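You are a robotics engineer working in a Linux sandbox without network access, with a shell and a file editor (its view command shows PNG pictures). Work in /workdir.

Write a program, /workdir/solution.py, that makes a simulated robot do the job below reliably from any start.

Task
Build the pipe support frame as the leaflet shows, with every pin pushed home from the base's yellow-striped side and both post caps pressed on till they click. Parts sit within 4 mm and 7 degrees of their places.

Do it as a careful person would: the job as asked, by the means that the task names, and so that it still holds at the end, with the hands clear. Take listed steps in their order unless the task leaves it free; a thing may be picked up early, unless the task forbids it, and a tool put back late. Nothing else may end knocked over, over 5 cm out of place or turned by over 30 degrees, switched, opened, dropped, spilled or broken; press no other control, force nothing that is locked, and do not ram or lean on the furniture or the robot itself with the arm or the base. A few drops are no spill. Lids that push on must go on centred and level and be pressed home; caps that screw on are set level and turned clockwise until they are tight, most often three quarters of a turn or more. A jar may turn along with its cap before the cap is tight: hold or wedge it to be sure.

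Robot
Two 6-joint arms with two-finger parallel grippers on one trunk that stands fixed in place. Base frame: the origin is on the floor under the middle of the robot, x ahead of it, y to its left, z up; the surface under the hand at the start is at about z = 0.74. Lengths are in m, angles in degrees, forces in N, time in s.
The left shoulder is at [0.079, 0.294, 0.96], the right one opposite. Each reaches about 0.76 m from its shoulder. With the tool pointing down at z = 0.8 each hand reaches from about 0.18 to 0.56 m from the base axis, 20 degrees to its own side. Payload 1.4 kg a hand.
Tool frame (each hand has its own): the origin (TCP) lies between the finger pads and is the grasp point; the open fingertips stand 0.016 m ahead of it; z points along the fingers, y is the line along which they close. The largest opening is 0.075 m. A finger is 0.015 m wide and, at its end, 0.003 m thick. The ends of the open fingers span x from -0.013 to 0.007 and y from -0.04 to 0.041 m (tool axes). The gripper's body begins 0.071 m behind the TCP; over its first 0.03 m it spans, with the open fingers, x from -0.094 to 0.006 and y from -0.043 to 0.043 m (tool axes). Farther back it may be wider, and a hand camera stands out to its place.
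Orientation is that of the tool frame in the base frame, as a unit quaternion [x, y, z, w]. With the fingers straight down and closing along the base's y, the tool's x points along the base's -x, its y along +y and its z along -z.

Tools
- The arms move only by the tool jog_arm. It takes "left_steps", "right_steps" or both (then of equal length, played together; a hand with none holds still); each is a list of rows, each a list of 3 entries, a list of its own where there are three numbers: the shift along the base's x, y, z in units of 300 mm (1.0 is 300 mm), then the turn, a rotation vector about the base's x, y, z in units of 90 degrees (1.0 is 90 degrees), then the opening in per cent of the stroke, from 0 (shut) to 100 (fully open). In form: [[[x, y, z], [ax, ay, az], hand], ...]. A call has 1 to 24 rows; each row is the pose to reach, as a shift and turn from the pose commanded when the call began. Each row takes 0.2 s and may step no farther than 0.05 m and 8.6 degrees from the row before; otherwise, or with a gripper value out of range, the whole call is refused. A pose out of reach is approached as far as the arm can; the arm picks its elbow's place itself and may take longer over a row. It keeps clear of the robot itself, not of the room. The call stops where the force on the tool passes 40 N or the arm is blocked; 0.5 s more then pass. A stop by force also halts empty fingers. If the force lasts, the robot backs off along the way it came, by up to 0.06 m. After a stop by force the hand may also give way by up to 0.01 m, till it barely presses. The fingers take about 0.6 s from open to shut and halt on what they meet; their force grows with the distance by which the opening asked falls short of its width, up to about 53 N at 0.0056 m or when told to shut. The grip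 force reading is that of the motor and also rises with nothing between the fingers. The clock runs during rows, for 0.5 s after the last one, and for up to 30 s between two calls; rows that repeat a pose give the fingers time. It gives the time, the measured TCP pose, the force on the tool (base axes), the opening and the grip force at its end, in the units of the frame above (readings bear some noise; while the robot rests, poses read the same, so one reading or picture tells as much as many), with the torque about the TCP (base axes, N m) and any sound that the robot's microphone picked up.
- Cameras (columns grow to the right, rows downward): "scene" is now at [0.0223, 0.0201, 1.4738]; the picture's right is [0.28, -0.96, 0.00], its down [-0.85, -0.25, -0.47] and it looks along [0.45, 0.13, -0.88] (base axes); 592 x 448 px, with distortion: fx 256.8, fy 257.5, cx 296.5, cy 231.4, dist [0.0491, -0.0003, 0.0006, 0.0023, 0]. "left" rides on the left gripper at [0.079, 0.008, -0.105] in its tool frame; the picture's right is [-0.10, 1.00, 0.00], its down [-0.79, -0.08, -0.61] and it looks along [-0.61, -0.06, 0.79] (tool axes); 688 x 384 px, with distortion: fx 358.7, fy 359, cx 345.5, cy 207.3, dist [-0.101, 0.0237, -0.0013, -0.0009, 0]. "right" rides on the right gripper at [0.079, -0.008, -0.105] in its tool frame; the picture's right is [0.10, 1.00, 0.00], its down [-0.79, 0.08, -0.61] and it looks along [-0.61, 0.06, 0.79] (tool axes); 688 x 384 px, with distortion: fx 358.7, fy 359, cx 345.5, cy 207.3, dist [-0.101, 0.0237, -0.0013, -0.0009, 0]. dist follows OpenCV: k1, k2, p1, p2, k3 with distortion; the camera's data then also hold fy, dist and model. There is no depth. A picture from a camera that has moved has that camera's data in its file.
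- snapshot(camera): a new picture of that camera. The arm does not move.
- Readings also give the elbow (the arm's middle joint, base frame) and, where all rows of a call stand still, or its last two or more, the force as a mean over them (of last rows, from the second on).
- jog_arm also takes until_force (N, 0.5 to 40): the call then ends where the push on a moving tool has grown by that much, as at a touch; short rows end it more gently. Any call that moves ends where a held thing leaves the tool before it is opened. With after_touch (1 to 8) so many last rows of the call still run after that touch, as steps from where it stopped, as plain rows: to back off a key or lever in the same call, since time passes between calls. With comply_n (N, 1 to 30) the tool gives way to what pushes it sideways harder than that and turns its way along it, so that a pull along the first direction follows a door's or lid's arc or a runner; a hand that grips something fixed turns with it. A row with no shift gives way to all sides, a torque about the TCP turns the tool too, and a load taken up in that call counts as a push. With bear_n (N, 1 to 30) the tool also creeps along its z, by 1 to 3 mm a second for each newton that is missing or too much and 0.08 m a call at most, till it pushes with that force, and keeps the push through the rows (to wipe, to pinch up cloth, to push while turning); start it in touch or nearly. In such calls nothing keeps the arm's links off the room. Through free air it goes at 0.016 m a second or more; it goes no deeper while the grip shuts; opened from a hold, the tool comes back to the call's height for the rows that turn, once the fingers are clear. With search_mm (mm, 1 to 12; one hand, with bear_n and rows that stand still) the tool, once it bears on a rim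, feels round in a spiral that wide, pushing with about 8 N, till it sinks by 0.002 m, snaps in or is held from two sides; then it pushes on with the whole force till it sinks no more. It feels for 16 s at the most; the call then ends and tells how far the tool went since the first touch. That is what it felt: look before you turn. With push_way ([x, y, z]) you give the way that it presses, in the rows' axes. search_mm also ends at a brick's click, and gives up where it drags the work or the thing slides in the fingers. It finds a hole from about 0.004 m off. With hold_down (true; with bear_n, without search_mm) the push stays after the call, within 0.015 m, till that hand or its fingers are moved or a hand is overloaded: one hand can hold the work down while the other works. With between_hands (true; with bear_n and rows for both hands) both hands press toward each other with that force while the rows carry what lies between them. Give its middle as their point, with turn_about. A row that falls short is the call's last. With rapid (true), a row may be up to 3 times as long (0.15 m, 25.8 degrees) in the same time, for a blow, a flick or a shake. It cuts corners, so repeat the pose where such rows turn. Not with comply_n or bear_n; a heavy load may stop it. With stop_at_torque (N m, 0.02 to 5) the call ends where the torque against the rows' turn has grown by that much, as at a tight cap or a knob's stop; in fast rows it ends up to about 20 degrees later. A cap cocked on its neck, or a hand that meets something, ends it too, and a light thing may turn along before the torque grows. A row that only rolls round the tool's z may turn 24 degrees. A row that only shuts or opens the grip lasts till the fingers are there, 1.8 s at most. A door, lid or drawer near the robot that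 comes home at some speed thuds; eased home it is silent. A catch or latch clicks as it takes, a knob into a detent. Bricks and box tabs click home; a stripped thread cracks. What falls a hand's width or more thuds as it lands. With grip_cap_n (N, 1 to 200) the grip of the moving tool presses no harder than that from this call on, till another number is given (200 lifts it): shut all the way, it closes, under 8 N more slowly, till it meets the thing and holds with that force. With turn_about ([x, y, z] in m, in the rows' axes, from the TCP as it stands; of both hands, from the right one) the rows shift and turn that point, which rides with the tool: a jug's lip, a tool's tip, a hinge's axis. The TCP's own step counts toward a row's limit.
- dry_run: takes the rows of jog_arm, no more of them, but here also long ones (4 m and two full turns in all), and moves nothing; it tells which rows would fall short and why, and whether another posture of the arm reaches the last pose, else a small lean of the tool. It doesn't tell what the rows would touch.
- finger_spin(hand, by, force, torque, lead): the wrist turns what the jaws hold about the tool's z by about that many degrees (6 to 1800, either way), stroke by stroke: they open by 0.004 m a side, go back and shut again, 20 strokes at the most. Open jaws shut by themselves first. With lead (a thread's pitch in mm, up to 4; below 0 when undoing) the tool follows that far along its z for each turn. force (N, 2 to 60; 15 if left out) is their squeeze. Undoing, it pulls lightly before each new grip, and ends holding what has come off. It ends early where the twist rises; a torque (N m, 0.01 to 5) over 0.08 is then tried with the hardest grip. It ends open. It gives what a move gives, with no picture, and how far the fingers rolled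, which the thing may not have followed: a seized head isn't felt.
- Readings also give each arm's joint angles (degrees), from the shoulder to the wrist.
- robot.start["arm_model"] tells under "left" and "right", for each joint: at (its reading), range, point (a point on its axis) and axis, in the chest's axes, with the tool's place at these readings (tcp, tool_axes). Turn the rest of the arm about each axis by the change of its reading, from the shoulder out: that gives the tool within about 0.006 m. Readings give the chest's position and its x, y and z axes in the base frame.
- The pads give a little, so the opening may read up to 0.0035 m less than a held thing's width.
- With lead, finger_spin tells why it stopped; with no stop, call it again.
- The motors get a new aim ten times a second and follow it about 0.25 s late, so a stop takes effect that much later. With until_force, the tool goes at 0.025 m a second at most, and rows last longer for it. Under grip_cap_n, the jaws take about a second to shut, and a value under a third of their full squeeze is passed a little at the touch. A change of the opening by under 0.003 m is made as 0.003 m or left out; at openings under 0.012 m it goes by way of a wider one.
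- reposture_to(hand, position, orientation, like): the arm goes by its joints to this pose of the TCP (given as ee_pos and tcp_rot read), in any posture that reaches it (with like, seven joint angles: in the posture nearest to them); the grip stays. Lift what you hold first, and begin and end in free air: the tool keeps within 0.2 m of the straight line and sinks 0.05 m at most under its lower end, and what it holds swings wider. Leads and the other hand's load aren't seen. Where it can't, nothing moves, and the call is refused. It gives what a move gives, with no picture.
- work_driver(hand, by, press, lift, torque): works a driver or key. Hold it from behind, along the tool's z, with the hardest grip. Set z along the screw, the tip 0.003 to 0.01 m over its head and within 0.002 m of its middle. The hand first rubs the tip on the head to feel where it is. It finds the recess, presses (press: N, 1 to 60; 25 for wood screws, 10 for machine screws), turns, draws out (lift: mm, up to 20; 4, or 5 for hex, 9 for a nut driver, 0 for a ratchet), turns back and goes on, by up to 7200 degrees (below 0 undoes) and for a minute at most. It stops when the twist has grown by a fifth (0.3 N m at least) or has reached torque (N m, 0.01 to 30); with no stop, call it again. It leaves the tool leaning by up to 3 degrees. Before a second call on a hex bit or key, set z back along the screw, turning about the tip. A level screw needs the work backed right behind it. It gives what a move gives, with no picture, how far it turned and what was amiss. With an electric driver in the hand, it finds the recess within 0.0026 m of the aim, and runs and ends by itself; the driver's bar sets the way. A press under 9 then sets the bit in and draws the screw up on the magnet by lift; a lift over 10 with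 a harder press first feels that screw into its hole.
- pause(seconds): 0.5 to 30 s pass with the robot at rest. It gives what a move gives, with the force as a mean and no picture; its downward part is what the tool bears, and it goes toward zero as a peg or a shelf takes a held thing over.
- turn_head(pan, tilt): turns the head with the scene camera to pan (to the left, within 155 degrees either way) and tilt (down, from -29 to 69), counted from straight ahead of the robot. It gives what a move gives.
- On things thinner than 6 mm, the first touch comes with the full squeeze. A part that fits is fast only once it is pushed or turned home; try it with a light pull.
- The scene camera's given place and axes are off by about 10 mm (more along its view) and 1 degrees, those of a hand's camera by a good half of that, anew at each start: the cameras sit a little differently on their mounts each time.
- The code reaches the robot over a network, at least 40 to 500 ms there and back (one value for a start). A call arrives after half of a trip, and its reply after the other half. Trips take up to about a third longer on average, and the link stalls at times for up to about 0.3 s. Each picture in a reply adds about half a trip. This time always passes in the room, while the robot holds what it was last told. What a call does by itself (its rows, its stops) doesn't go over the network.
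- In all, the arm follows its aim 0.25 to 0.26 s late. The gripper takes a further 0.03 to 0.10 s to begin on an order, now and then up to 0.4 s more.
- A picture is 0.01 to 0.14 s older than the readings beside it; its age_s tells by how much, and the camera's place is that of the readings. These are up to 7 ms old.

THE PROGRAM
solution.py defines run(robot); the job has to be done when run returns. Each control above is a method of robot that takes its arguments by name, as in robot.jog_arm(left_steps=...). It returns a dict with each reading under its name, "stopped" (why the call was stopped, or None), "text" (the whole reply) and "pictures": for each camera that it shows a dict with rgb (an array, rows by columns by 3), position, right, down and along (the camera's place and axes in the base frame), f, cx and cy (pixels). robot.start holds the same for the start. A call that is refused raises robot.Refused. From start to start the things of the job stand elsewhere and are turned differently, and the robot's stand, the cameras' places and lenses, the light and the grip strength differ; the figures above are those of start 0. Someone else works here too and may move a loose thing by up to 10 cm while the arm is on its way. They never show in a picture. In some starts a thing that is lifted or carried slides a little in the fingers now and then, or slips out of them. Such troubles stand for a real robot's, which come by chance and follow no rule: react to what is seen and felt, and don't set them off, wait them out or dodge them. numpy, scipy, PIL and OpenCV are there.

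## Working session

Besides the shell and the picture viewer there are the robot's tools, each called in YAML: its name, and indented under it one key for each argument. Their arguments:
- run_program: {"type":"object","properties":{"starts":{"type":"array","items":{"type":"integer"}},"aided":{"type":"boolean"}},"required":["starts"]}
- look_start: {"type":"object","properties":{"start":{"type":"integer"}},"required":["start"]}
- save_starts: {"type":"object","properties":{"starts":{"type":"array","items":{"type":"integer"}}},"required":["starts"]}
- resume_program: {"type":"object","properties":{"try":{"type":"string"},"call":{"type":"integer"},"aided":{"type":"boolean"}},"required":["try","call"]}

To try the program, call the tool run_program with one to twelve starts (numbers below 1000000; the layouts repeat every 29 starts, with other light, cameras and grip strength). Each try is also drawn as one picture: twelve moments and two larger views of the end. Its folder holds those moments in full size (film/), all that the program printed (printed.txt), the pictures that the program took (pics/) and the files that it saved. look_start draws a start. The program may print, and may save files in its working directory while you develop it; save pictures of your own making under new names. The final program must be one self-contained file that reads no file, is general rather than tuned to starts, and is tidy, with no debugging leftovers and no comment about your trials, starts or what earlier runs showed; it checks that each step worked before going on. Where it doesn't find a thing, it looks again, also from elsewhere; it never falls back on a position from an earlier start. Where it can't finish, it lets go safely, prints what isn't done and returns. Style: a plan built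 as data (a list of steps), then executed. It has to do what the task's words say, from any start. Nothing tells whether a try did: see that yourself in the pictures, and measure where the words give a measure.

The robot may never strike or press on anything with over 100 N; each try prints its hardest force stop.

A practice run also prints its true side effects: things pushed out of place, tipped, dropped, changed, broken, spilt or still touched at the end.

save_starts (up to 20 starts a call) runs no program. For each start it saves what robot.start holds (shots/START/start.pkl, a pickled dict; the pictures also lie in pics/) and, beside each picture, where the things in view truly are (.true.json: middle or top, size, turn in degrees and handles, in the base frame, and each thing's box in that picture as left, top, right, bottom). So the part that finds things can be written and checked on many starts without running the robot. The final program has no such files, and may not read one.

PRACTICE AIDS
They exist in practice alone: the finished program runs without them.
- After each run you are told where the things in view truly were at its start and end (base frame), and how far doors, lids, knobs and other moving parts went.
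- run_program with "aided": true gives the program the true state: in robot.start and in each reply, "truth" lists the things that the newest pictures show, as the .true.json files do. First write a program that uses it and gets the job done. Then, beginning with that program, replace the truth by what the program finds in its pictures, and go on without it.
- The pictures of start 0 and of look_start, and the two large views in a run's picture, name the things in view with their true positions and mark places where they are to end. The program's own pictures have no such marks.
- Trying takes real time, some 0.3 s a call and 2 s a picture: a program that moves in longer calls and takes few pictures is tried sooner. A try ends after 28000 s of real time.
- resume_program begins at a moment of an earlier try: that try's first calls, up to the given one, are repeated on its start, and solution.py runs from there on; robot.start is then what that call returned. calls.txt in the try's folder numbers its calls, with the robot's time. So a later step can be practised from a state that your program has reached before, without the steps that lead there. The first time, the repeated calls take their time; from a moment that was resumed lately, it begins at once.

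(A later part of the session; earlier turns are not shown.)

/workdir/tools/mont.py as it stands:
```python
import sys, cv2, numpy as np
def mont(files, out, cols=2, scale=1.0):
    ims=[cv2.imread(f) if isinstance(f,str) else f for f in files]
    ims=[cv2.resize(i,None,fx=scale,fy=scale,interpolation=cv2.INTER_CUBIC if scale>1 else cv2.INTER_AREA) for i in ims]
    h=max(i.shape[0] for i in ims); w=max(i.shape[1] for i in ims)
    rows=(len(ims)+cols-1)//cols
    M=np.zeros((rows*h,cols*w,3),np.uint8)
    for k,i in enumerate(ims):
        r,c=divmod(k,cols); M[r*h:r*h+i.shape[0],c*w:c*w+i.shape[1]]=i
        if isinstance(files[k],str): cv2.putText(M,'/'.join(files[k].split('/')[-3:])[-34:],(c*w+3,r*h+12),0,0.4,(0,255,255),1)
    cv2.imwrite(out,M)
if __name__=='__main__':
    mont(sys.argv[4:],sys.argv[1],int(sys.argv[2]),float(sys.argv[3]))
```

```bash
cd /workdir; cat src/10_geom.py src/20_shape.py src/25_parts.py
```

```text
import itertools
from dataclasses import dataclass, field

import cv2
import numpy as np
from scipy.spatial import ConvexHull
from scipy.spatial.transform import Rotation

MM = 0.001
DEG = np.pi / 180
EX, EY, EZ = np.eye(3)


# ---------------------------------------------------------------- rigid motions

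def pose(at=(0, 0, 0), turn=(0, 0, 0)):
    """4x4 pose from a position and a rotation vector (radians) or rotation matrix."""
    out = np.eye(4)
    turn = np.asarray(turn, float)
    out[:3, :3] = turn if turn.ndim == 2 else cv2.Rodrigues(turn)[0]
    out[:3, 3] = at
    return out


def shift(x=0.0, y=0.0, z=0.0):
    return pose((x, y, z))


def spin(axis, degrees):
    return pose(turn=axis * degrees * DEG)


def inverse(p):
    return pose(-p[:3, :3].T @ p[:3, 3], p[:3, :3].T)


def apply(p, points):
    return np.asarray(points, float) @ p[:3, :3].T + p[:3, 3]


def rotvec(matrix):
    return Rotation.from_matrix(matrix[:3, :3]).as_rotvec()


def nudge(p, step):
    """Pose p moved by a small step (shift, rotation vector) in its own axes."""
    return p @ pose(step[:3], step[3:])


def step_between(a, b):
    """The step for which nudge(a, step) is b."""
    d = inverse(a) @ b
    return np.r_[d[:3, 3], rotvec(d)]


def gap(a, b):
    """Distance (m) and angle (degrees) between two poses."""
    d = step_between(a, b)
    return np.linalg.norm(d[:3]), np.linalg.norm(d[3:]) / DEG


def adjoint(p):
    """Turns a small step in p's own axes into the same step in its parent's axes."""
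    out = np.zeros((6, 6))
    out[:3, :3] = out[3:, 3:] = p[:3, :3]
    out[:3, 3:] = np.cross(p[:3, 3], p[:3, :3].T).T
    return out


def spread(mm, degrees):
    """Covariance of a pose from its standard deviations along and about its axes."""
    return np.diag(np.r_[np.broadcast_to(mm, 3) * MM, np.broadcast_to(degrees, 3) * DEG] ** 2)


def unit(v):
    v = np.asarray(v, float)
    return v / np.maximum(np.linalg.norm(v, axis=-1, keepdims=True), 1e-12)


def heading(p):
    """Direction of a pose's x axis about the vertical, in degrees."""
    return np.arctan2(p[1, 0], p[0, 0]) / DEG


def wrap(degrees, period=360.0):
    return (degrees + period / 2) % period - period / 2


# ---------------------------------------------------------------- shapes

ANY, DARKER, REDDER, BLUER, LIGHTER = range(5)
CUES = np.array([[0, 0, 0], [-.58, -.58, -.58], [1.2, -1.2, 0], [-1.0, 0, 1.0], [.58, .58, .58]])


class Solid:
    """A convex body that hides what lies behind it and that nothing may run into."""

    def __init__(self, corners):
        self.corners = np.asarray(corners, float)
        self.planes = np.unique(ConvexHull(self.corners).equations.round(7), axis=0)

    def hides(self, eye, points, margin):
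        """Which of the sight lines from eye to the points pass through the body grown by margin."""
        normals, offsets = self.planes[:, :3], self.planes[:, 3] - margin
        start = normals @ eye + offsets
        slope = (points - eye) @ normals.T
        slope[np.abs(slope) < 1e-12] = 1e-12
        t = -start / slope
        enter = np.where(slope < 0, t, 0).max(axis=1)
        leave = np.where(slope > 0, t, 1).min(axis=1)
        return enter < np.minimum(leave, 1)

    def distance(self, points):
        """A lower bound of the points' distances from the body, negative inside it."""
        return (points @ self.planes[:, :3].T + self.planes[:, 3]).max(axis=-1)


def box(x, y, z):
    """Solid between the given pairs of limits, in mm."""
    return Solid(np.array(list(itertools.product(x, y, z))) * MM)


class Shape:
    """A part's solids, and points along its edges. The builders take mm.

    Every edge point has a tangent, the normals of the two faces that meet there, a rounding
    radius, a colour cue that holds towards the inside, and a name for the edge it lies on.
    """

    SHARP, DECAL, BARREL = range(3)

    def __init__(self, pitch):
        self.pitch = pitch
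        self.solids = []
        self.rows = np.zeros((0, 16))
        self.edge_count = 0

    def _add(self, points, tangents, first, second, radius, cue, kind):
        n = len(points)
        columns = [np.asarray(points) * MM] + [np.broadcast_to(v, (n, 3)) for v in (tangents, first, second)]
        extra = np.broadcast_to([radius * MM, cue, kind, self.edge_count], (n, 4))
        self.rows = np.vstack([self.rows, np.hstack(columns + [extra])])
        self.edge_count += 1

    def line(self, a, b, first, second, radius=0.0, cue=ANY, kind=SHARP):
        a, b = np.array(a, float), np.array(b, float)
        n = max(2, int(round(np.linalg.norm(b - a) / self.pitch)))
        t = (np.arange(n) + 1.0) / (n + 1)
        self._add(a + t[:, None] * (b - a), unit(b - a), unit(first), unit(second), radius, cue, kind)

    def circle(self, centre, axis, radius, cue=ANY, kind=DECAL):
        """A painted circle or a hole's rim (DECAL), or the end of a cylinder (SHARP)."""
        u = unit(np.cross(axis, EZ if abs(axis[2]) < 0.9 else EX))
        n = max(12, int(2 * np.pi * radius / self.pitch * 1.5))
        angles = (np.arange(n)[:, None] + 0.5) * 2 * np.pi / n
        out = np.cos(angles) * u + np.sin(angles) * np.cross(axis, u)
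        self._add(np.array(centre) + radius * out, np.cross(axis, out), axis, out, 0, cue, kind)

    def barrel(self, a, b, radius, cue=ANY):
        """Both outlines of a cylinder."""
        for side in (-1, 1):
            self.line(a, b, side * EX, side * EX, radius, cue, self.BARREL)

    def frame(self, centre, half, z, up, outward=1, radius=0.0, cue=ANY, kind=SHARP):
        """A level rectangle where upright walls meet a face that looks up (1) or down (-1)."""
        centre, half = np.array([*centre, z], float), np.array([*np.broadcast_to(half, 2), 0])
        for way, along in ((EX, EY), (-EX, EY), (EY, EX), (-EY, EX)):
            middle = centre + way * half
            faces = (up * EZ, outward * way) if kind == self.SHARP else (outward * way, up * EZ)
            self.line(middle - along * half, middle + along * half, *faces, radius, cue, kind)

    def uprights(self, centre, half, low, high, radius=0.0, cue=ANY):
        for sx, sy in itertools.product((-1, 1), repeat=2):
            x, y = np.array(centre) + np.array([sx, sy]) * half
            self.line((x, y, low), (x, y, high), sx * EX, sy * EY, radius, cue)

    def tube(self, centre, outer, inner, low, high):
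        x, y = centre
        for s in (-1, 1):
            self.solids += [box((x + s * inner, x + s * outer), (y - outer, y + outer), (low, high)),
                            box((x - outer, x + outer), (y + s * inner, y + s * outer), (low, high))]

    def seen_from(self, eye):
        """The edge points that show from eye: places, tangents, outward ways, cues, trusts, edge names."""
        at, tangent, first, second = (self.rows[:, i:i + 3].copy() for i in (0, 3, 6, 9))
        radius, cue, kind, edge = self.rows[:, 12:].T
        sight = unit(eye - at)
        facing_first, facing_second = (sight * first).sum(1), (sight * second).sum(1)
        sharp, decal, barrel = (kind == k for k in (self.SHARP, self.DECAL, self.BARREL))
        outline = sharp & (facing_first * facing_second < 0)
        crease = sharp & (np.minimum(facing_first, facing_second) > 0.12)
        across = unit(np.cross(tangent, sight))
        side = np.where(barrel, first[:, 0], (across * np.where(decal[:, None], second, first + second)).sum(1))
        out = across * np.sign(side)[:, None]
        axis = at - np.where(sharp, radius, 0)[:, None] * (first + second)
        at = axis + radius[:, None] * np.where(crease[:, None], unit(first + second), out)
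        keep = (outline | crease | barrel | (decal & (facing_first > 0.3))) & (np.abs((tangent * sight).sum(1)) < 0.95)
        for solid in self.solids:
            keep[keep] = ~solid.hides(eye, at[keep], -0.35 * MM - 0.3 * radius[keep].max(initial=0) * ~barrel.any())
        trust = np.where(crease, np.where(radius > 0, 0.25, 0.7), 1.0)
        cue = np.where(crease, ANY, cue).astype(int)
        return at[keep], tangent[keep], out[keep], cue[keep], trust[keep], edge[keep].astype(int)


# ---------------------------------------------------------------- the parts (mm)

POST_X = 100
PLATE = 10
SOCKET_HALF, SOCKET_TOP = 19.5, 55
POST_HALF, POST_LENGTH = 15, 190
POST_HOLES = (30, 65, 100, 135, 170)
RINGED_HOLES = (65, 135)
HOLE = 4.5
PIN_HEAD, PIN_SHOULDER, PIN_TIP = -18, -8, 42
BAR_HEIGHT = 30
CRADLE_LEGS = 12
CAP_PLUG = 11


def base_shape():
    """Origin under the plate's middle, x along it, the striped side towards -y."""
    s = Shape(4)
    s.solids.append(box((-140, 140), (-55, 55), (0, PLATE)))
    s.frame((0, 0), (140, 55), PLATE, 1, radius=1, cue=BLUER)
    for y in (-55, 55):
        s.line((-140, y, 0), (140, y, 0), -EZ, np.sign(y) * EY, 1)
    for x in (-POST_X, POST_X):
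        s.line((1.4 * x, -55, 0), (1.4 * x, 55, 0), -EZ, np.sign(x) * EX, 1, BLUER)
        s.tube((x, 0), SOCKET_HALF, 16, PLATE, 52)
        s.tube((x, 0), SOCKET_HALF, SOCKET_HALF - 1, 52, SOCKET_TOP)
        s.frame((x, 0), SOCKET_HALF, SOCKET_TOP, 1)
        s.frame((x, 0), SOCKET_HALF, PLATE, 1)
        s.frame((x, 0), 16, 52, 1, -1)
        s.uprights((x, 0), SOCKET_HALF, PLATE, SOCKET_TOP)
        for side in (-1, 1):
            s.circle((x, side * SOCKET_HALF, PLATE + POST_HOLES[0]), side * EY, HOLE)
    return s


def post_shape():
    """Origin under the foot."""
    s = Shape(3.5)
    s.tube((0, 0), POST_HALF, 12.5, 3, POST_LENGTH)
    s.uprights((0, 0), POST_HALF, 6, POST_LENGTH, radius=1.5)
    s.frame((0, 0), POST_HALF, POST_LENGTH, 1)
    s.frame((0, 0), 12.5, POST_LENGTH, 1, -1)
    s.frame((0, 0), POST_HALF, 6, 1, cue=DARKER, kind=s.DECAL)
    for way, z in itertools.product((EX, -EX, EY, -EY), POST_HOLES):
        s.circle(way * POST_HALF + z * EZ, way, HOLE)
        if z in RINGED_HOLES:
            s.circle(way * POST_HALF + z * EZ, way, 8.35, REDDER)
    return s


def bar_shape():
    """Origin under the middle, x along the bar."""
    s = Shape(3.5)
    s.solids.append(box((-80, 80), (-15, 15), (0, BAR_HEIGHT)))
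    for x in (-POST_X, POST_X):
        s.tube((x, 0), 20, 16.2, 0, BAR_HEIGHT)
        s.frame((x, 0), 20, BAR_HEIGHT, 1)
        s.frame((x, 0), 16.2, BAR_HEIGHT, 1, -1)
        s.frame((x, 0), 20, 0, -1)
        s.uprights((x, 0), 20, 0, BAR_HEIGHT)
    for side in (-1, 1):
        s.line((-80, side * 15, BAR_HEIGHT), (80, side * 15, BAR_HEIGHT), EZ, side * EY, 3)
        s.line((-80, side * 15, 0), (80, side * 15, 0), -EZ, side * EY, 3)
    for x in (-50, 0, 50):
        s.circle((x, 0, BAR_HEIGHT), EZ, HOLE, DARKER)
        for side in (-1, 1):
            s.circle((x, side * 15, BAR_HEIGHT / 2), side * EY, HOLE)
    return s


def pin_shape():
    """Origin in the middle of its length, x towards the tip."""
    s = Shape(1.5)
    turns = np.arange(12) * np.pi / 6
    for low, high, r in ((-PIN_TIP + 1, PIN_HEAD, 8.7), (PIN_HEAD, PIN_SHOULDER, 4.7), (PIN_SHOULDER, 36, 3.2)):
        s.solids.append(Solid([np.array([x, r * np.cos(t), r * np.sin(t)]) * MM for x in (low, high) for t in turns]))
    s.barrel((-40, 0, 0), (PIN_HEAD - 1, 0, 0), 9, REDDER)
    s.barrel((PIN_HEAD, 0, 0), (PIN_SHOULDER, 0, 0), 4.8)
    s.barrel((PIN_SHOULDER, 0, 0), (36, 0, 0), 3.4)
    s.barrel((38, 0, 0), (40, 0, 0), 2.6)
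    s.circle((PIN_HEAD - 0.5, 0, 0), EX, 8.8, REDDER, s.SHARP)
    s.circle((-41, 0, 0), -EX, 8.3, REDDER, s.SHARP)
    s.circle((PIN_TIP, 0, 0), EX, 1.7, ANY, s.SHARP)
    return s


def cradle_shape():
    """Origin under the middle, x along the bar that it straddles."""
    s = Shape(2)
    for a in (-1, 1):
        profile = ((0, CRADLE_LEGS), (22, CRADLE_LEGS), (22, 30), (16, 30), (0, 18.5))
        s.solids += [Solid([np.array([a * x, y, z]) * MM for y in (-19.5, 19.5) for x, z in profile]),
                     box((-22, 22), (a * 16.4, a * 19.5), (0, CRADLE_LEGS))]
        slope = unit([-a * 11.5, 0, 16])
        s.line((a * 22, -19.5, 30), (a * 22, 19.5, 30), EZ, a * EX, 0, BLUER)
        s.line((a * 16, -19.5, 30), (a * 16, 19.5, 30), EZ, slope, 0, BLUER)
        s.line((a * 22, -16, CRADLE_LEGS), (a * 22, 16, CRADLE_LEGS), -EZ, a * EX, 0, BLUER)
        s.line((-22, a * 19.5, 0), (22, a * 19.5, 0), -EZ, a * EY, 0, BLUER)
        for b in (-1, 1):
            s.line((0, b * 19.5, 18.5), (a * 16, b * 19.5, 30), slope, b * EY, 0, BLUER)
            s.line((a * 16, b * 19.5, 30), (a * 22, b * 19.5, 30), EZ, b * EY, 0, BLUER)
    s.uprights((0, 0), np.array([22, 19.5]), 0, 30, 0, BLUER)
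    return s


def cap_shape():
    """Origin under the plug."""
    s = Shape(2)
    s.solids += [box((-18, 18), (-18, 18), (CAP_PLUG, 23)), box((-12, 12), (-12, 12), (0, CAP_PLUG))]
    s.frame((0, 0), 18, 23, 1, radius=1.5, cue=DARKER)
    s.frame((0, 0), 18, CAP_PLUG, -1, radius=1.5, cue=DARKER)
    s.uprights((0, 0), 18, CAP_PLUG, 23, 1.5, DARKER)
    return s


SHAPES = {"base": base_shape(), "post": post_shape(), "bar": bar_shape(), "pin": pin_shape(),
          "cradle": cradle_shape(), "cap": cap_shape()}


def finger_solids(opening):
    """Both fingers and the gripper's body in tool axes, at an opening in mm."""
    tip = ((7, 16, 3), (-4, 16, 3), (7, -3, 7), (-24, -3, 7))
    wedge = ((7, -3, 7), (-24, -3, 7), (-56, -30, 20), (7, -45, 28), (7, -56, 28), (-56, -56, 28))
    heel = ((-50, -29, 20), (-94, -37, 24), (-94, -56, 28), (-50, -56, 28))
    solids = [Solid([np.array([x, side * (opening / 2 + y), z]) * MM for x, z, thick in piece for y in (0, thick)])
              for side in (-1, 1) for piece in (tip, wedge, heel)]
    return solids + [box((-94, 7), (-44, 44), (-88, -55))]
```

```bash
cd /workdir; cat src/30_fit.py src/40_belief.py
```

```text
# ---------------------------------------------------------------- fitting shapes to pictures

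class Picture:
    """A camera's picture, with the lens model and the solids that stand in the way."""

    def __init__(self, data):
        self.rgb = np.ascontiguousarray(data["rgb"])
        self.smooth = cv2.GaussianBlur(self.rgb.astype(np.float32), (0, 0), 0.6)
        self.size = np.array(self.rgb.shape[1::-1])
        self.focal = np.array([data["f"], data.get("fy", data["f"])])
        self.centre = np.array([data["cx"], data["cy"]]) - 0.5
        self.dist = np.array(data.get("dist", np.zeros(5)), float)
        axes = np.column_stack([data["right"], data["down"], data["along"]])
        self.given = pose(data["position"], Rotation.from_matrix(axes).as_matrix())
        self.blockers = []
        self._responses = {}

    def project(self, points):
        depth = np.maximum(points[..., 2], 1e-3)
        x, y = points[..., 0] / depth, points[..., 1] / depth
        k1, k2, p1, p2, k3 = self.dist
        r2 = np.minimum(x * x + y * y, 4.0)
        radial = 1 + r2 * (k1 + r2 * (k2 + r2 * k3))
        return np.stack([x * radial + 2 * p1 * x * y + p2 * (r2 + 2 * x * x),
                         y * radial + 2 * p2 * x * y + p1 * (r2 + 2 * y * y)], axis=-1) * self.focal + self.centre

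    def rays(self, pixels):
        matrix = np.array([[self.focal[0], 0, self.centre[0]], [0, self.focal[1], self.centre[1]], [0, 0, 1]])
        flat = cv2.undistortPoints(np.asarray(pixels, float).reshape(-1, 1, 2), matrix, self.dist)[:, 0]
        return np.column_stack([flat, np.ones(len(flat))])

    def shows(self, points, border=4):
        """Which points (camera axes) lie in the picture with nothing known in front of them."""
        pixels = self.project(points)
        keep = (points[:, 2] > 0.02) & (pixels > border).all(1) & (pixels < self.size - 1 - border).all(1)
        for place, solids, margin in self.blockers:
            back = inverse(place)
            local = apply(back, points)
            for solid in solids:
                keep[keep] = ~solid.hides(back[:3, 3], local[keep], margin)
        return keep

    def sample(self, pixels, image=None):
        image = self.smooth if image is None else image
        pixels = pixels.astype(np.float32)
        return cv2.remap(image, pixels[..., 0], pixels[..., 1], cv2.INTER_LINEAR, borderMode=cv2.BORDER_REPLICATE)


class Outline:
    """The edges of a shape as they would show in a picture with the shape at `place` (camera axes)."""

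    def __init__(self, picture, shape, place):
        at, tangent, out, cue, trust, edge = shape.seen_from(inverse(place)[:3, 3])
        keep = picture.shows(apply(place, at))
        self.share = keep.mean() if len(keep) else 0.0
        self.picture, self.place = picture, place
        self.at, self.cue, self.trust, self.edge = at[keep], cue[keep], trust[keep], edge[keep]
        self.pixels = self.pixels_at(place)
        along = unit(picture.project(apply(place, self.at + 1e-4 * tangent[keep])) - self.pixels)
        self.normal = along[:, ::-1] * [1, -1]
        outward = picture.project(apply(place, self.at + 1e-4 * out[keep])) - self.pixels
        self.normal *= np.where((outward * self.normal).sum(1) < 0, -1, 1)[:, None]

    def pixels_at(self, place):
        return self.picture.project(apply(place, self.at))

    def offsets(self, place):
        """How far each point moves along its normal, in pixels, if the shape stands at place."""
        return ((self.pixels_at(place) - self.pixels) * self.normal).sum(1)

    def jacobian(self):
        return np.column_stack([self.offsets(nudge(self.place, 1e-5 * e)) for e in np.eye(6)]) / 1e-5

    def profiles(self, reach):
        """Edge strength (about 1 for a plain edge) along each point's normal, every half pixel."""
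        steps = np.arange(-reach - 0.5, reach + 1, 0.5)
        line = self.pixels[:, None] + steps[None, :, None] * self.normal[:, None]
        along = self.normal[:, None, ::-1] * [1, -1]
        before, middle, after = (self.picture.sample(line + k * along) for k in (-1.5, 0, 1.5))
        colour = (before + middle + after) / 3
        inward = colour[:, :-2] - colour[:, 2:]
        cued = np.maximum((inward * CUES[self.cue][:, None]).sum(2), 0)
        slope = np.where(self.cue[:, None] == ANY, np.linalg.norm(inward, axis=2), cued)
        askew = np.linalg.norm(after - before, axis=2)[:, 1:-1] / 3
        straight = slope ** 2 / (slope ** 2 + 2 * askew ** 2 + 1e-6)
        scale = 3.0 + 0.05 * colour[:, 1:-1].mean(2)
        return steps[1:-1], slope, slope * straight / scale

    def candidates(self, reach, count=4):
        """The strongest edges across each point: their offsets in pixels and their merits in 0..1."""
        steps, slope, strength = self.profiles(reach)
        low, mid, high = slope[:, :-2], slope[:, 1:-1], slope[:, 2:]
        peaks = np.where((mid >= low) & (mid > high), strength[:, 1:-1], 0)
        where = steps[1:-1] + 0.25 * (high - low) / np.maximum(2 * mid - low - high, 1e-6)
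        best = np.argsort(-peaks, axis=1)[:, :count]
        peaks = np.take_along_axis(peaks, best, 1)
        merit = peaks ** 2 / (peaks ** 2 + 0.6 ** 2) * (peaks / (peaks[:, :1] + 1e-6)) ** 0.25
        return np.where(peaks > 0, np.take_along_axis(where, best, 1), 1e3), merit


@dataclass
class Fit:
    """A fitted pose, what the picture says about it (info, pull), and the share of its edges that show."""
    place: np.ndarray
    info: np.ndarray = field(default_factory=lambda: np.zeros((6, 6)))
    pull: np.ndarray = field(default_factory=lambda: np.zeros(6))
    support: float = 0.0
    points: int = 0
    surprise: float = 0.0

    @property
    def worth(self):
        return self.support - 0.004 * self.surprise


def settle(picture, shape, start, prior, cov, reaches=(6, 3, 2.5)):
    """Draws a shape's edges onto the picture's, from `start`, against a prior belief (prior, cov)."""
    place, stiffness = start, np.linalg.inv(cov)
    for reach in reaches:
        outline = Outline(picture, shape, place)
        if len(outline.at) < 8:
            return Fit(start)
        found, merit = outline.candidates(reach)
        jacobian, back = outline.jacobian(), step_between(place, prior)
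        per_edge = np.bincount(outline.edge)[outline.edge]
        trust = outline.trust / (0.5 ** 2 + 0.25 ** 2 * np.minimum(per_edge, 12))
        step = np.zeros(6)
        for width in np.geomspace(max(reach / 2, 0.8), 0.8, 6):
            miss = found - (jacobian @ step)[:, None]
            match = merit * np.exp(-0.5 * (miss / width) ** 2)
            share = match / (match.sum(1, keepdims=True) + 0.15)
            info = (jacobian.T * (trust * share.sum(1))) @ jacobian
            pull = jacobian.T @ (trust * (share * np.where(share > 0, found, 0)).sum(1))
            step = np.linalg.solve(info + stiffness, pull + stiffness @ back)
        place = nudge(place, step)
    hits = (merit * np.exp(-0.5 * (found - (jacobian @ step)[:, None]) ** 2)).max(1)
    off = step_between(prior, place)
    support = (hits * outline.trust).sum() / outline.trust.sum()
    return Fit(place, info, pull - info @ step, support, len(hits), off @ stiffness @ off)


def fit(picture, shape, prior, cov, tries=3):
    """Finds a shape near where it is believed to be (camera axes), anywhere within that belief."""
    outline = Outline(picture, shape, prior)
    if len(outline.at) < 8:
        return Fit(prior)
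    root = np.linalg.cholesky(cov)
    moves = outline.jacobian() @ root
    _, sizes, ways = np.linalg.svd(moves / np.sqrt(len(moves)), full_matrices=False)
    if sizes[0] < 1.2:
        return settle(picture, shape, prior, prior, cov)
    reach = int(np.clip(3.5 * np.linalg.norm(moves, axis=1).max(), 6, 70))
    steps, _, strength = outline.profiles(reach)
    merit = (strength ** 2 / (strength ** 2 + 1.0)).astype(np.float32)
    rng = np.random.default_rng(0)
    draws = np.vstack([np.zeros(6), rng.normal(size=(2500, 6)) * 1.3 * np.minimum(sizes / 2, 1)]) @ ways
    rows = np.arange(len(moves))
    for blur in np.geomspace(max(sizes[0] / 3, 1.0), 1.0, 4):
        soft = cv2.GaussianBlur(cv2.dilate(merit, np.ones((1, 2 * int(blur) + 1))), (0, 1), 2 * blur)
        index = np.clip(np.rint((draws @ moves.T - steps[0]) * 2).astype(int), 0, len(steps) - 1)
        score = soft[rows, index] @ outline.trust / outline.trust.sum() - 0.003 * (draws ** 2).sum(1)
        kept = []
        for i in np.argsort(-score)[:400]:
            if all(np.linalg.norm(ways @ (draws[i] - other) * sizes) > 1.5 * blur for other in kept):
                kept.append(draws[i])
                if len(kept) == 10:
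                    break
        jitter = rng.normal(size=(120, 6)) * np.minimum(0.7 * blur / sizes, 0.6) @ ways
        draws = (np.array(kept)[:, None] + np.vstack([np.zeros(6), jitter])).reshape(-1, 6)
    fits = [settle(picture, shape, nudge(prior, root @ draw), prior, cov) for draw in kept[:tries]]
    return max(fits, key=lambda f: f.worth)


# ---------------------------------------------------------------- what is known, and how well

class Guess:
    """A pose, with how it depends on the unknowns of the belief."""

    def __init__(self, mean, slope):
        self.mean, self.slope = mean, slope

    def __matmul__(self, other):
        if isinstance(other, Guess):
            return Guess(self.mean @ other.mean, adjoint(inverse(other.mean)) @ self.slope + other.slope)
        return Guess(self.mean @ other, adjoint(inverse(other)) @ self.slope)

    def inverse(self):
        return Guess(inverse(self.mean), -adjoint(self.mean) @ self.slope)


class Belief:
    """A Kalman filter over named poses: the flaws of the arms and cameras, and the parts' places."""

    def __init__(self):
        self.means, self.slots = {}, {}
        self.cov = np.zeros((0, 0))

    def set(self, name, mean, cov):
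        if name not in self.slots:
            self.slots[name] = slice(len(self.cov), len(self.cov) + 6)
            self.cov = np.pad(self.cov, (0, 6))
        slot = self.slots[name]
        self.cov[slot, :] = self.cov[:, slot] = 0
        self.cov[slot, slot] = cov
        self.means[name] = mean

    def loosen(self, name, cov):
        self.cov[self.slots[name], self.slots[name]] += cov

    def fade(self, name, keep, cov):
        """Lets a passing error die down to the share `keep`; a new one of covariance cov takes its place."""
        slot = self.slots[name]
        self.cov[slot, :] *= keep
        self.cov[:, slot] *= keep
        self.cov[slot, slot] += (1 - keep ** 2) * cov
        self.means[name] = nudge(np.eye(4), keep * step_between(np.eye(4), self.means[name]))

    def fixed(self, mean):
        return Guess(mean, np.zeros((6, len(self.cov))))

    def __getitem__(self, name):
        guess = self.fixed(self.means[name])
        guess.slope[:, self.slots[name]] = np.eye(6)
        return guess

    def doubt(self, guess):
        return guess.slope @ self.cov @ guess.slope.T

    def learn(self, guess, found, floor):
        """Takes in a fit of the pose that `guess` stands for; floor is the least error a fit has."""
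        soften = np.linalg.inv(np.eye(6) + found.info @ floor)
        info = soften @ found.info
        pull = soften @ found.pull + info @ step_between(guess.mean, found.place)
        across = self.cov @ guess.slope.T
        gain = across @ np.linalg.inv(np.eye(6) + info @ guess.slope @ across)
        change = gain @ pull
        self.cov -= gain @ info @ across.T
        self.cov = (self.cov + self.cov.T) / 2
        for name, slot in self.slots.items():
            self.means[name] = nudge(self.means[name], change[slot])
```

```bash
cd /workdir; cat tools/kin.py tools/explib.py tools/mk.sh tools/lg.py tools/dev.py
```

```text
import numpy as np
from scipy.spatial.transform import Rotation as Rot
def rot(v): return Rot.from_rotvec(v).as_matrix()
def rv(v): return Rot.from_rotvec(np.radians(v)).as_matrix()
def T(R=np.eye(3),p=(0,0,0)):
    M=np.eye(4); M[:3,:3]=R; M[:3,3]=p; return M
def inv(M): return T(M[:3,:3].T,-M[:3,:3].T@M[:3,3])
LO=np.array([-148,-88,2,-88,2,-118.]); HI=np.array([173,118,175,88,178,118.])
def frames(h,q):
    "q: six joint readings; returns list of (point, axis) and tool pose"
    s=1 if h=='left' else -1
    P=np.array([[.06,.3*s,.96],[.08,.3*s,.96],[.08,.3*s,1.224],[.325,.3*s,1.284],[.399,.3*s,1.284],[.399,.3*s,1.284]])
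    A=np.array([[0,0,-s],[0,1,0],[0,1,0],[0,1,0],[0,0,s],[-s,0,0.]])
    M=T(np.array([[0,0,1],[0,1,0],[-1,0,0.]]),[.5653,.3*s,1.24])
    d=np.radians(np.asarray(q)-[0,0,90,0,90,0]); C=np.eye(4); out=[]
    for j in range(6):
        out.append((C[:3,:3]@P[j]+C[:3,3],C[:3,:3]@A[j]))
        Q=rot(A[j]*d[j]); C=C@T(Q,P[j]-Q@P[j])
    return out,C@M
def fk(h,q): return frames(h,q)[1]
def ik(h,M):
    s=1 if h=='left' else -1
    R=M[:3,:3]; z=R[:,2]; W=M[:3,3]-.1663*z-.044*R[:,0]
    d=W-[.06,.3*s,.96]; a=np.arctan2(d[1],d[0]); e=np.array([np.cos(a),np.sin(a),0]); n=np.array([-e[1],e[0],0])
    pitch=np.arctan2(-z[2],z@e); side=np.arcsin(np.clip(z@n,-1,1))
    r=np.hypot(d[0],d[1])-.02-.074*np.cos(pitch); v=d[2]+.074*np.sin(pitch)
    L1,L2,b=.264,np.hypot(.245,.06),np.arctan2(.06,.245)
    c=(r*r+v*v-L1*L1-L2*L2)/(2*L1*L2)
    if abs(c)>1: return None
    g=np.arccos(c); q2=np.arctan2(r,v)-np.arctan2(L2*np.sin(g),L1+L2*np.cos(g)); q3=g+b
    q4=pitch-q2-(q3-np.pi/2)
    k=np.sin(pitch)*e+np.cos(pitch)*np.array([0,0,1.]); x0=-k; y0=np.cross(z,x0)
    roll=np.arctan2(R[:,0]@y0,R[:,0]@x0)
    return np.degrees([-s*a,q2,q3,q4,np.pi/2+s*side,-s*roll])
def margin(h,M):
    q=ik(h,M)
    if q is None: return -99
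    lo=LO.copy(); lo[2]=20
    return min((q-lo).min(),(HI-q).min())
def q6(r,h): return np.delete(np.array(r[h+'_joint angles'],float),2)
def pose(r,h): return T(Rot.from_quat(r[h+'_tcp_rot']).as_matrix(),r[h+'_ee_pos'])
def diff(A,B): return np.r_[(A[:3,3]-B[:3,3])*1000,Rot.from_matrix(A[:3,:3]@B[:3,:3].T).as_rotvec(degrees=True)]
import pickle, time
DOWN=Rot.from_quat([0,1,0,0]).as_matrix()
def tool(yaw,pitch,roll=0): return rv([0,0,yaw])@rv([0,-pitch,0])@DOWN@rv([0,0,roll])
def campose(p): return T(np.c_[p['right'],p['down'],p['along']],p['position'])
class X:
    def __init__(s,robot):
        s.r=robot; s.last=robot.start; s.log=[]
        s.cmd={h:pose(s.last,h) for h in('left','right')}
        s.g={'left':100,'right':100}
        s.mount={h:inv(s.cmd[h])@campose(robot.start['pictures'][h]) for h in s.cmd if h in robot.start.get('pictures',{})}
    def keep(s,tag,r):
        if 'left_ee_pos' in r: s.last=r
        s.log.append((tag,r,s.last)); 
        return r
    def save(s): pickle.dump(s.log,open('log.pkl','wb'))
    def go(s,h,p,R=None,g=None,step=0.04,ang=8,hold=1,quiet=False,**kw):
        p0,R0=s.cmd[h][:3,3],s.cmd[h][:3,:3]; p=np.array(p,float); R=R0 if R is None else R
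        if g is not None: s.g[h]=g
        w=Rot.from_matrix(R@R0.T).as_rotvec(degrees=True)
        n=int(max(1,np.ceil(np.linalg.norm(p-p0)/step),np.ceil(np.linalg.norm(w)/ang)))
        k0=0
        while k0<n:
            k1=min(n,k0+24-hold)
            rows=[[list((p-p0)*(k-k0)/n/0.3),list(w*(k-k0)/n/90),s.g[h]] for k in range(k0+1,k1+1)]
            if k1==n: rows+= [rows[-1]]*hold
            r=s.keep('go',s.r.jog_arm(**{h+'_steps':rows},**kw)); k0=k1
            if r['stopped']: print('STOP',r['stopped']); break
        s.cmd[h]=T(R,p)
        ex=[(k,v) for k,v in r.items() if not any(k.endswith(e) for e in('ee_pos','tcp_rot','wrist_force','ft_torque','_width','gripper_force','angles','elbow','position','axes','tilt','text','stopped','time_s','truth','pictures',"z of"))]
        if not quiet or ex: print(h[0],r['time_s'],p.round(4),'err',diff(pose(r,h),s.cmd[h]).round(1),'F',r[h+'_wrist_force'],'w',r[h+'_width'],r[h+'_gripper_force'],ex or '')
        if any('out of reach' in k for k in r) or r['stopped']: s.cmd[h]=pose(r,h)
        return r
    def goto(s,h,M,**kw): return s.go(h,M[:3,3],M[:3,:3],**kw)
    def snap(s,c,tag='snap'): return s.keep(tag,s.r.snapshot(camera=c))
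    def viewpose(s,h,t,yaw,pitch,D,v=-0.2,u=0,roll=0):
        R=tool(yaw,pitch,roll); d=np.array([u,v,1.]); d*=D/np.linalg.norm(d)
        q=(s.mount[h]@np.r_[d,1])[:3]
        return T(R,np.array(t)-R@q)
    def view(s,h,t,yaw,pitch,D,v=-0.2,u=0,tag='snap',roll=0):
        M=s.viewpose(h,t,yaw,pitch,D,v,u,roll)
        if margin(h,M)<2: print('skip',tag,yaw,pitch,D,ik(h,M)); return
        s.goto(h,M,quiet=True); s.snap(h,tag)
    def things(s,name): return [t for t in s.r.start['truth'] if t['name']==name]
    def rep(s,tag=''):
        print(tag,[(t['name'][-6:],t['centre'],t['yaw'],t['tilt']) for t in s.last.get('truth',[])])
#!/bin/bash
cat /workdir/tools/kin.py /workdir/tools/explib.py - > /workdir/solution.py
import pickle,sys,cv2,glob
sys.path.insert(0,'/workdir/tools')
from mont import mont
from kin import *
def campose(p): return T(np.c_[p['right'],p['down'],p['along']],p['position'])
def load(run): return pickle.load(open(glob.glob(f'/workdir/runs/{run:03d}_*/log.pkl' if isinstance(run,int) else f'/workdir/runs/{run}/log.pkl')[0],'rb'))
def pics(run,tags=None):
    out=[]
    for tag,r,last in load(run):
        if r.get('pictures') and (tags is None or tag in tags):
            for c,p in r['pictures'].items(): out.append((tag,c,p,last,r.get('truth')))
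    return out
def bgr(p): return p['rgb'][:,:,::-1].copy()
if __name__=='__main__':
    P=pics(int(sys.argv[1]) if sys.argv[1].isdigit() else sys.argv[1],sys.argv[4:] or None)
    mont([bgr(p[2])[::-1,::-1].copy() if p[1]!='scene' else bgr(p[2]) for p in P],'/workdir/view/a.png',int(sys.argv[2]),float(sys.argv[3]))
import glob,sys,os
sys.path.insert(0,'/workdir/tools')
import lg, kin
from mont import mont
for _f in sorted(glob.glob('/workdir/src/[0-8]*.py')): exec(compile(open(_f).read(),_f,'exec'))
np.set_printoptions(precision=2,suppress=True,linewidth=170)
def tpose(t):
    z={'frame pin':t['centre'][2]}.get(t['name'],t['foot_top_z'][0])
    return pose((*t['centre'][:2],z),EZ*t['yaw']*DEG)
def draw(pic,items,scale=3,crop=True,pad=25,size=None,flip=True):
    im=cv2.resize(pic.rgb[:,:,::-1],None,fx=scale,fy=scale,interpolation=cv2.INTER_CUBIC)
    im=(255*(im/255.)**0.8).astype(np.uint8); allp=[]
    for k,(shape,place) in enumerate(items):
        o=Outline(pic,shape,place); allp.append(o.pixels)
        for p in o.pixels: cv2.circle(im,tuple(int(round(v)) for v in ((p+.5)*scale-.5)*8),8 if scale>=2 else 4,[(0,255,0),(255,0,255),(0,255,255),(255,255,0)][k%4],-1,cv2.LINE_AA,3)
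    A=np.vstack(allp) if allp else []
    if crop and len(A):
        lo=np.maximum(A.min(0)-pad,0)*scale; hi=(A.max(0)+pad)*scale
        im=im[int(lo[1]):int(hi[1]),int(lo[0]):int(hi[0])]
    if size: 
        s=min(size[0]/im.shape[1],size[1]/im.shape[0]); im=cv2.resize(im,None,fx=s,fy=s,interpolation=cv2.INTER_AREA)
    return im[::-1,::-1].copy() if flip else im
def mmdeg(s): return np.r_[s[:3]/MM,s[3:]/DEG]
```

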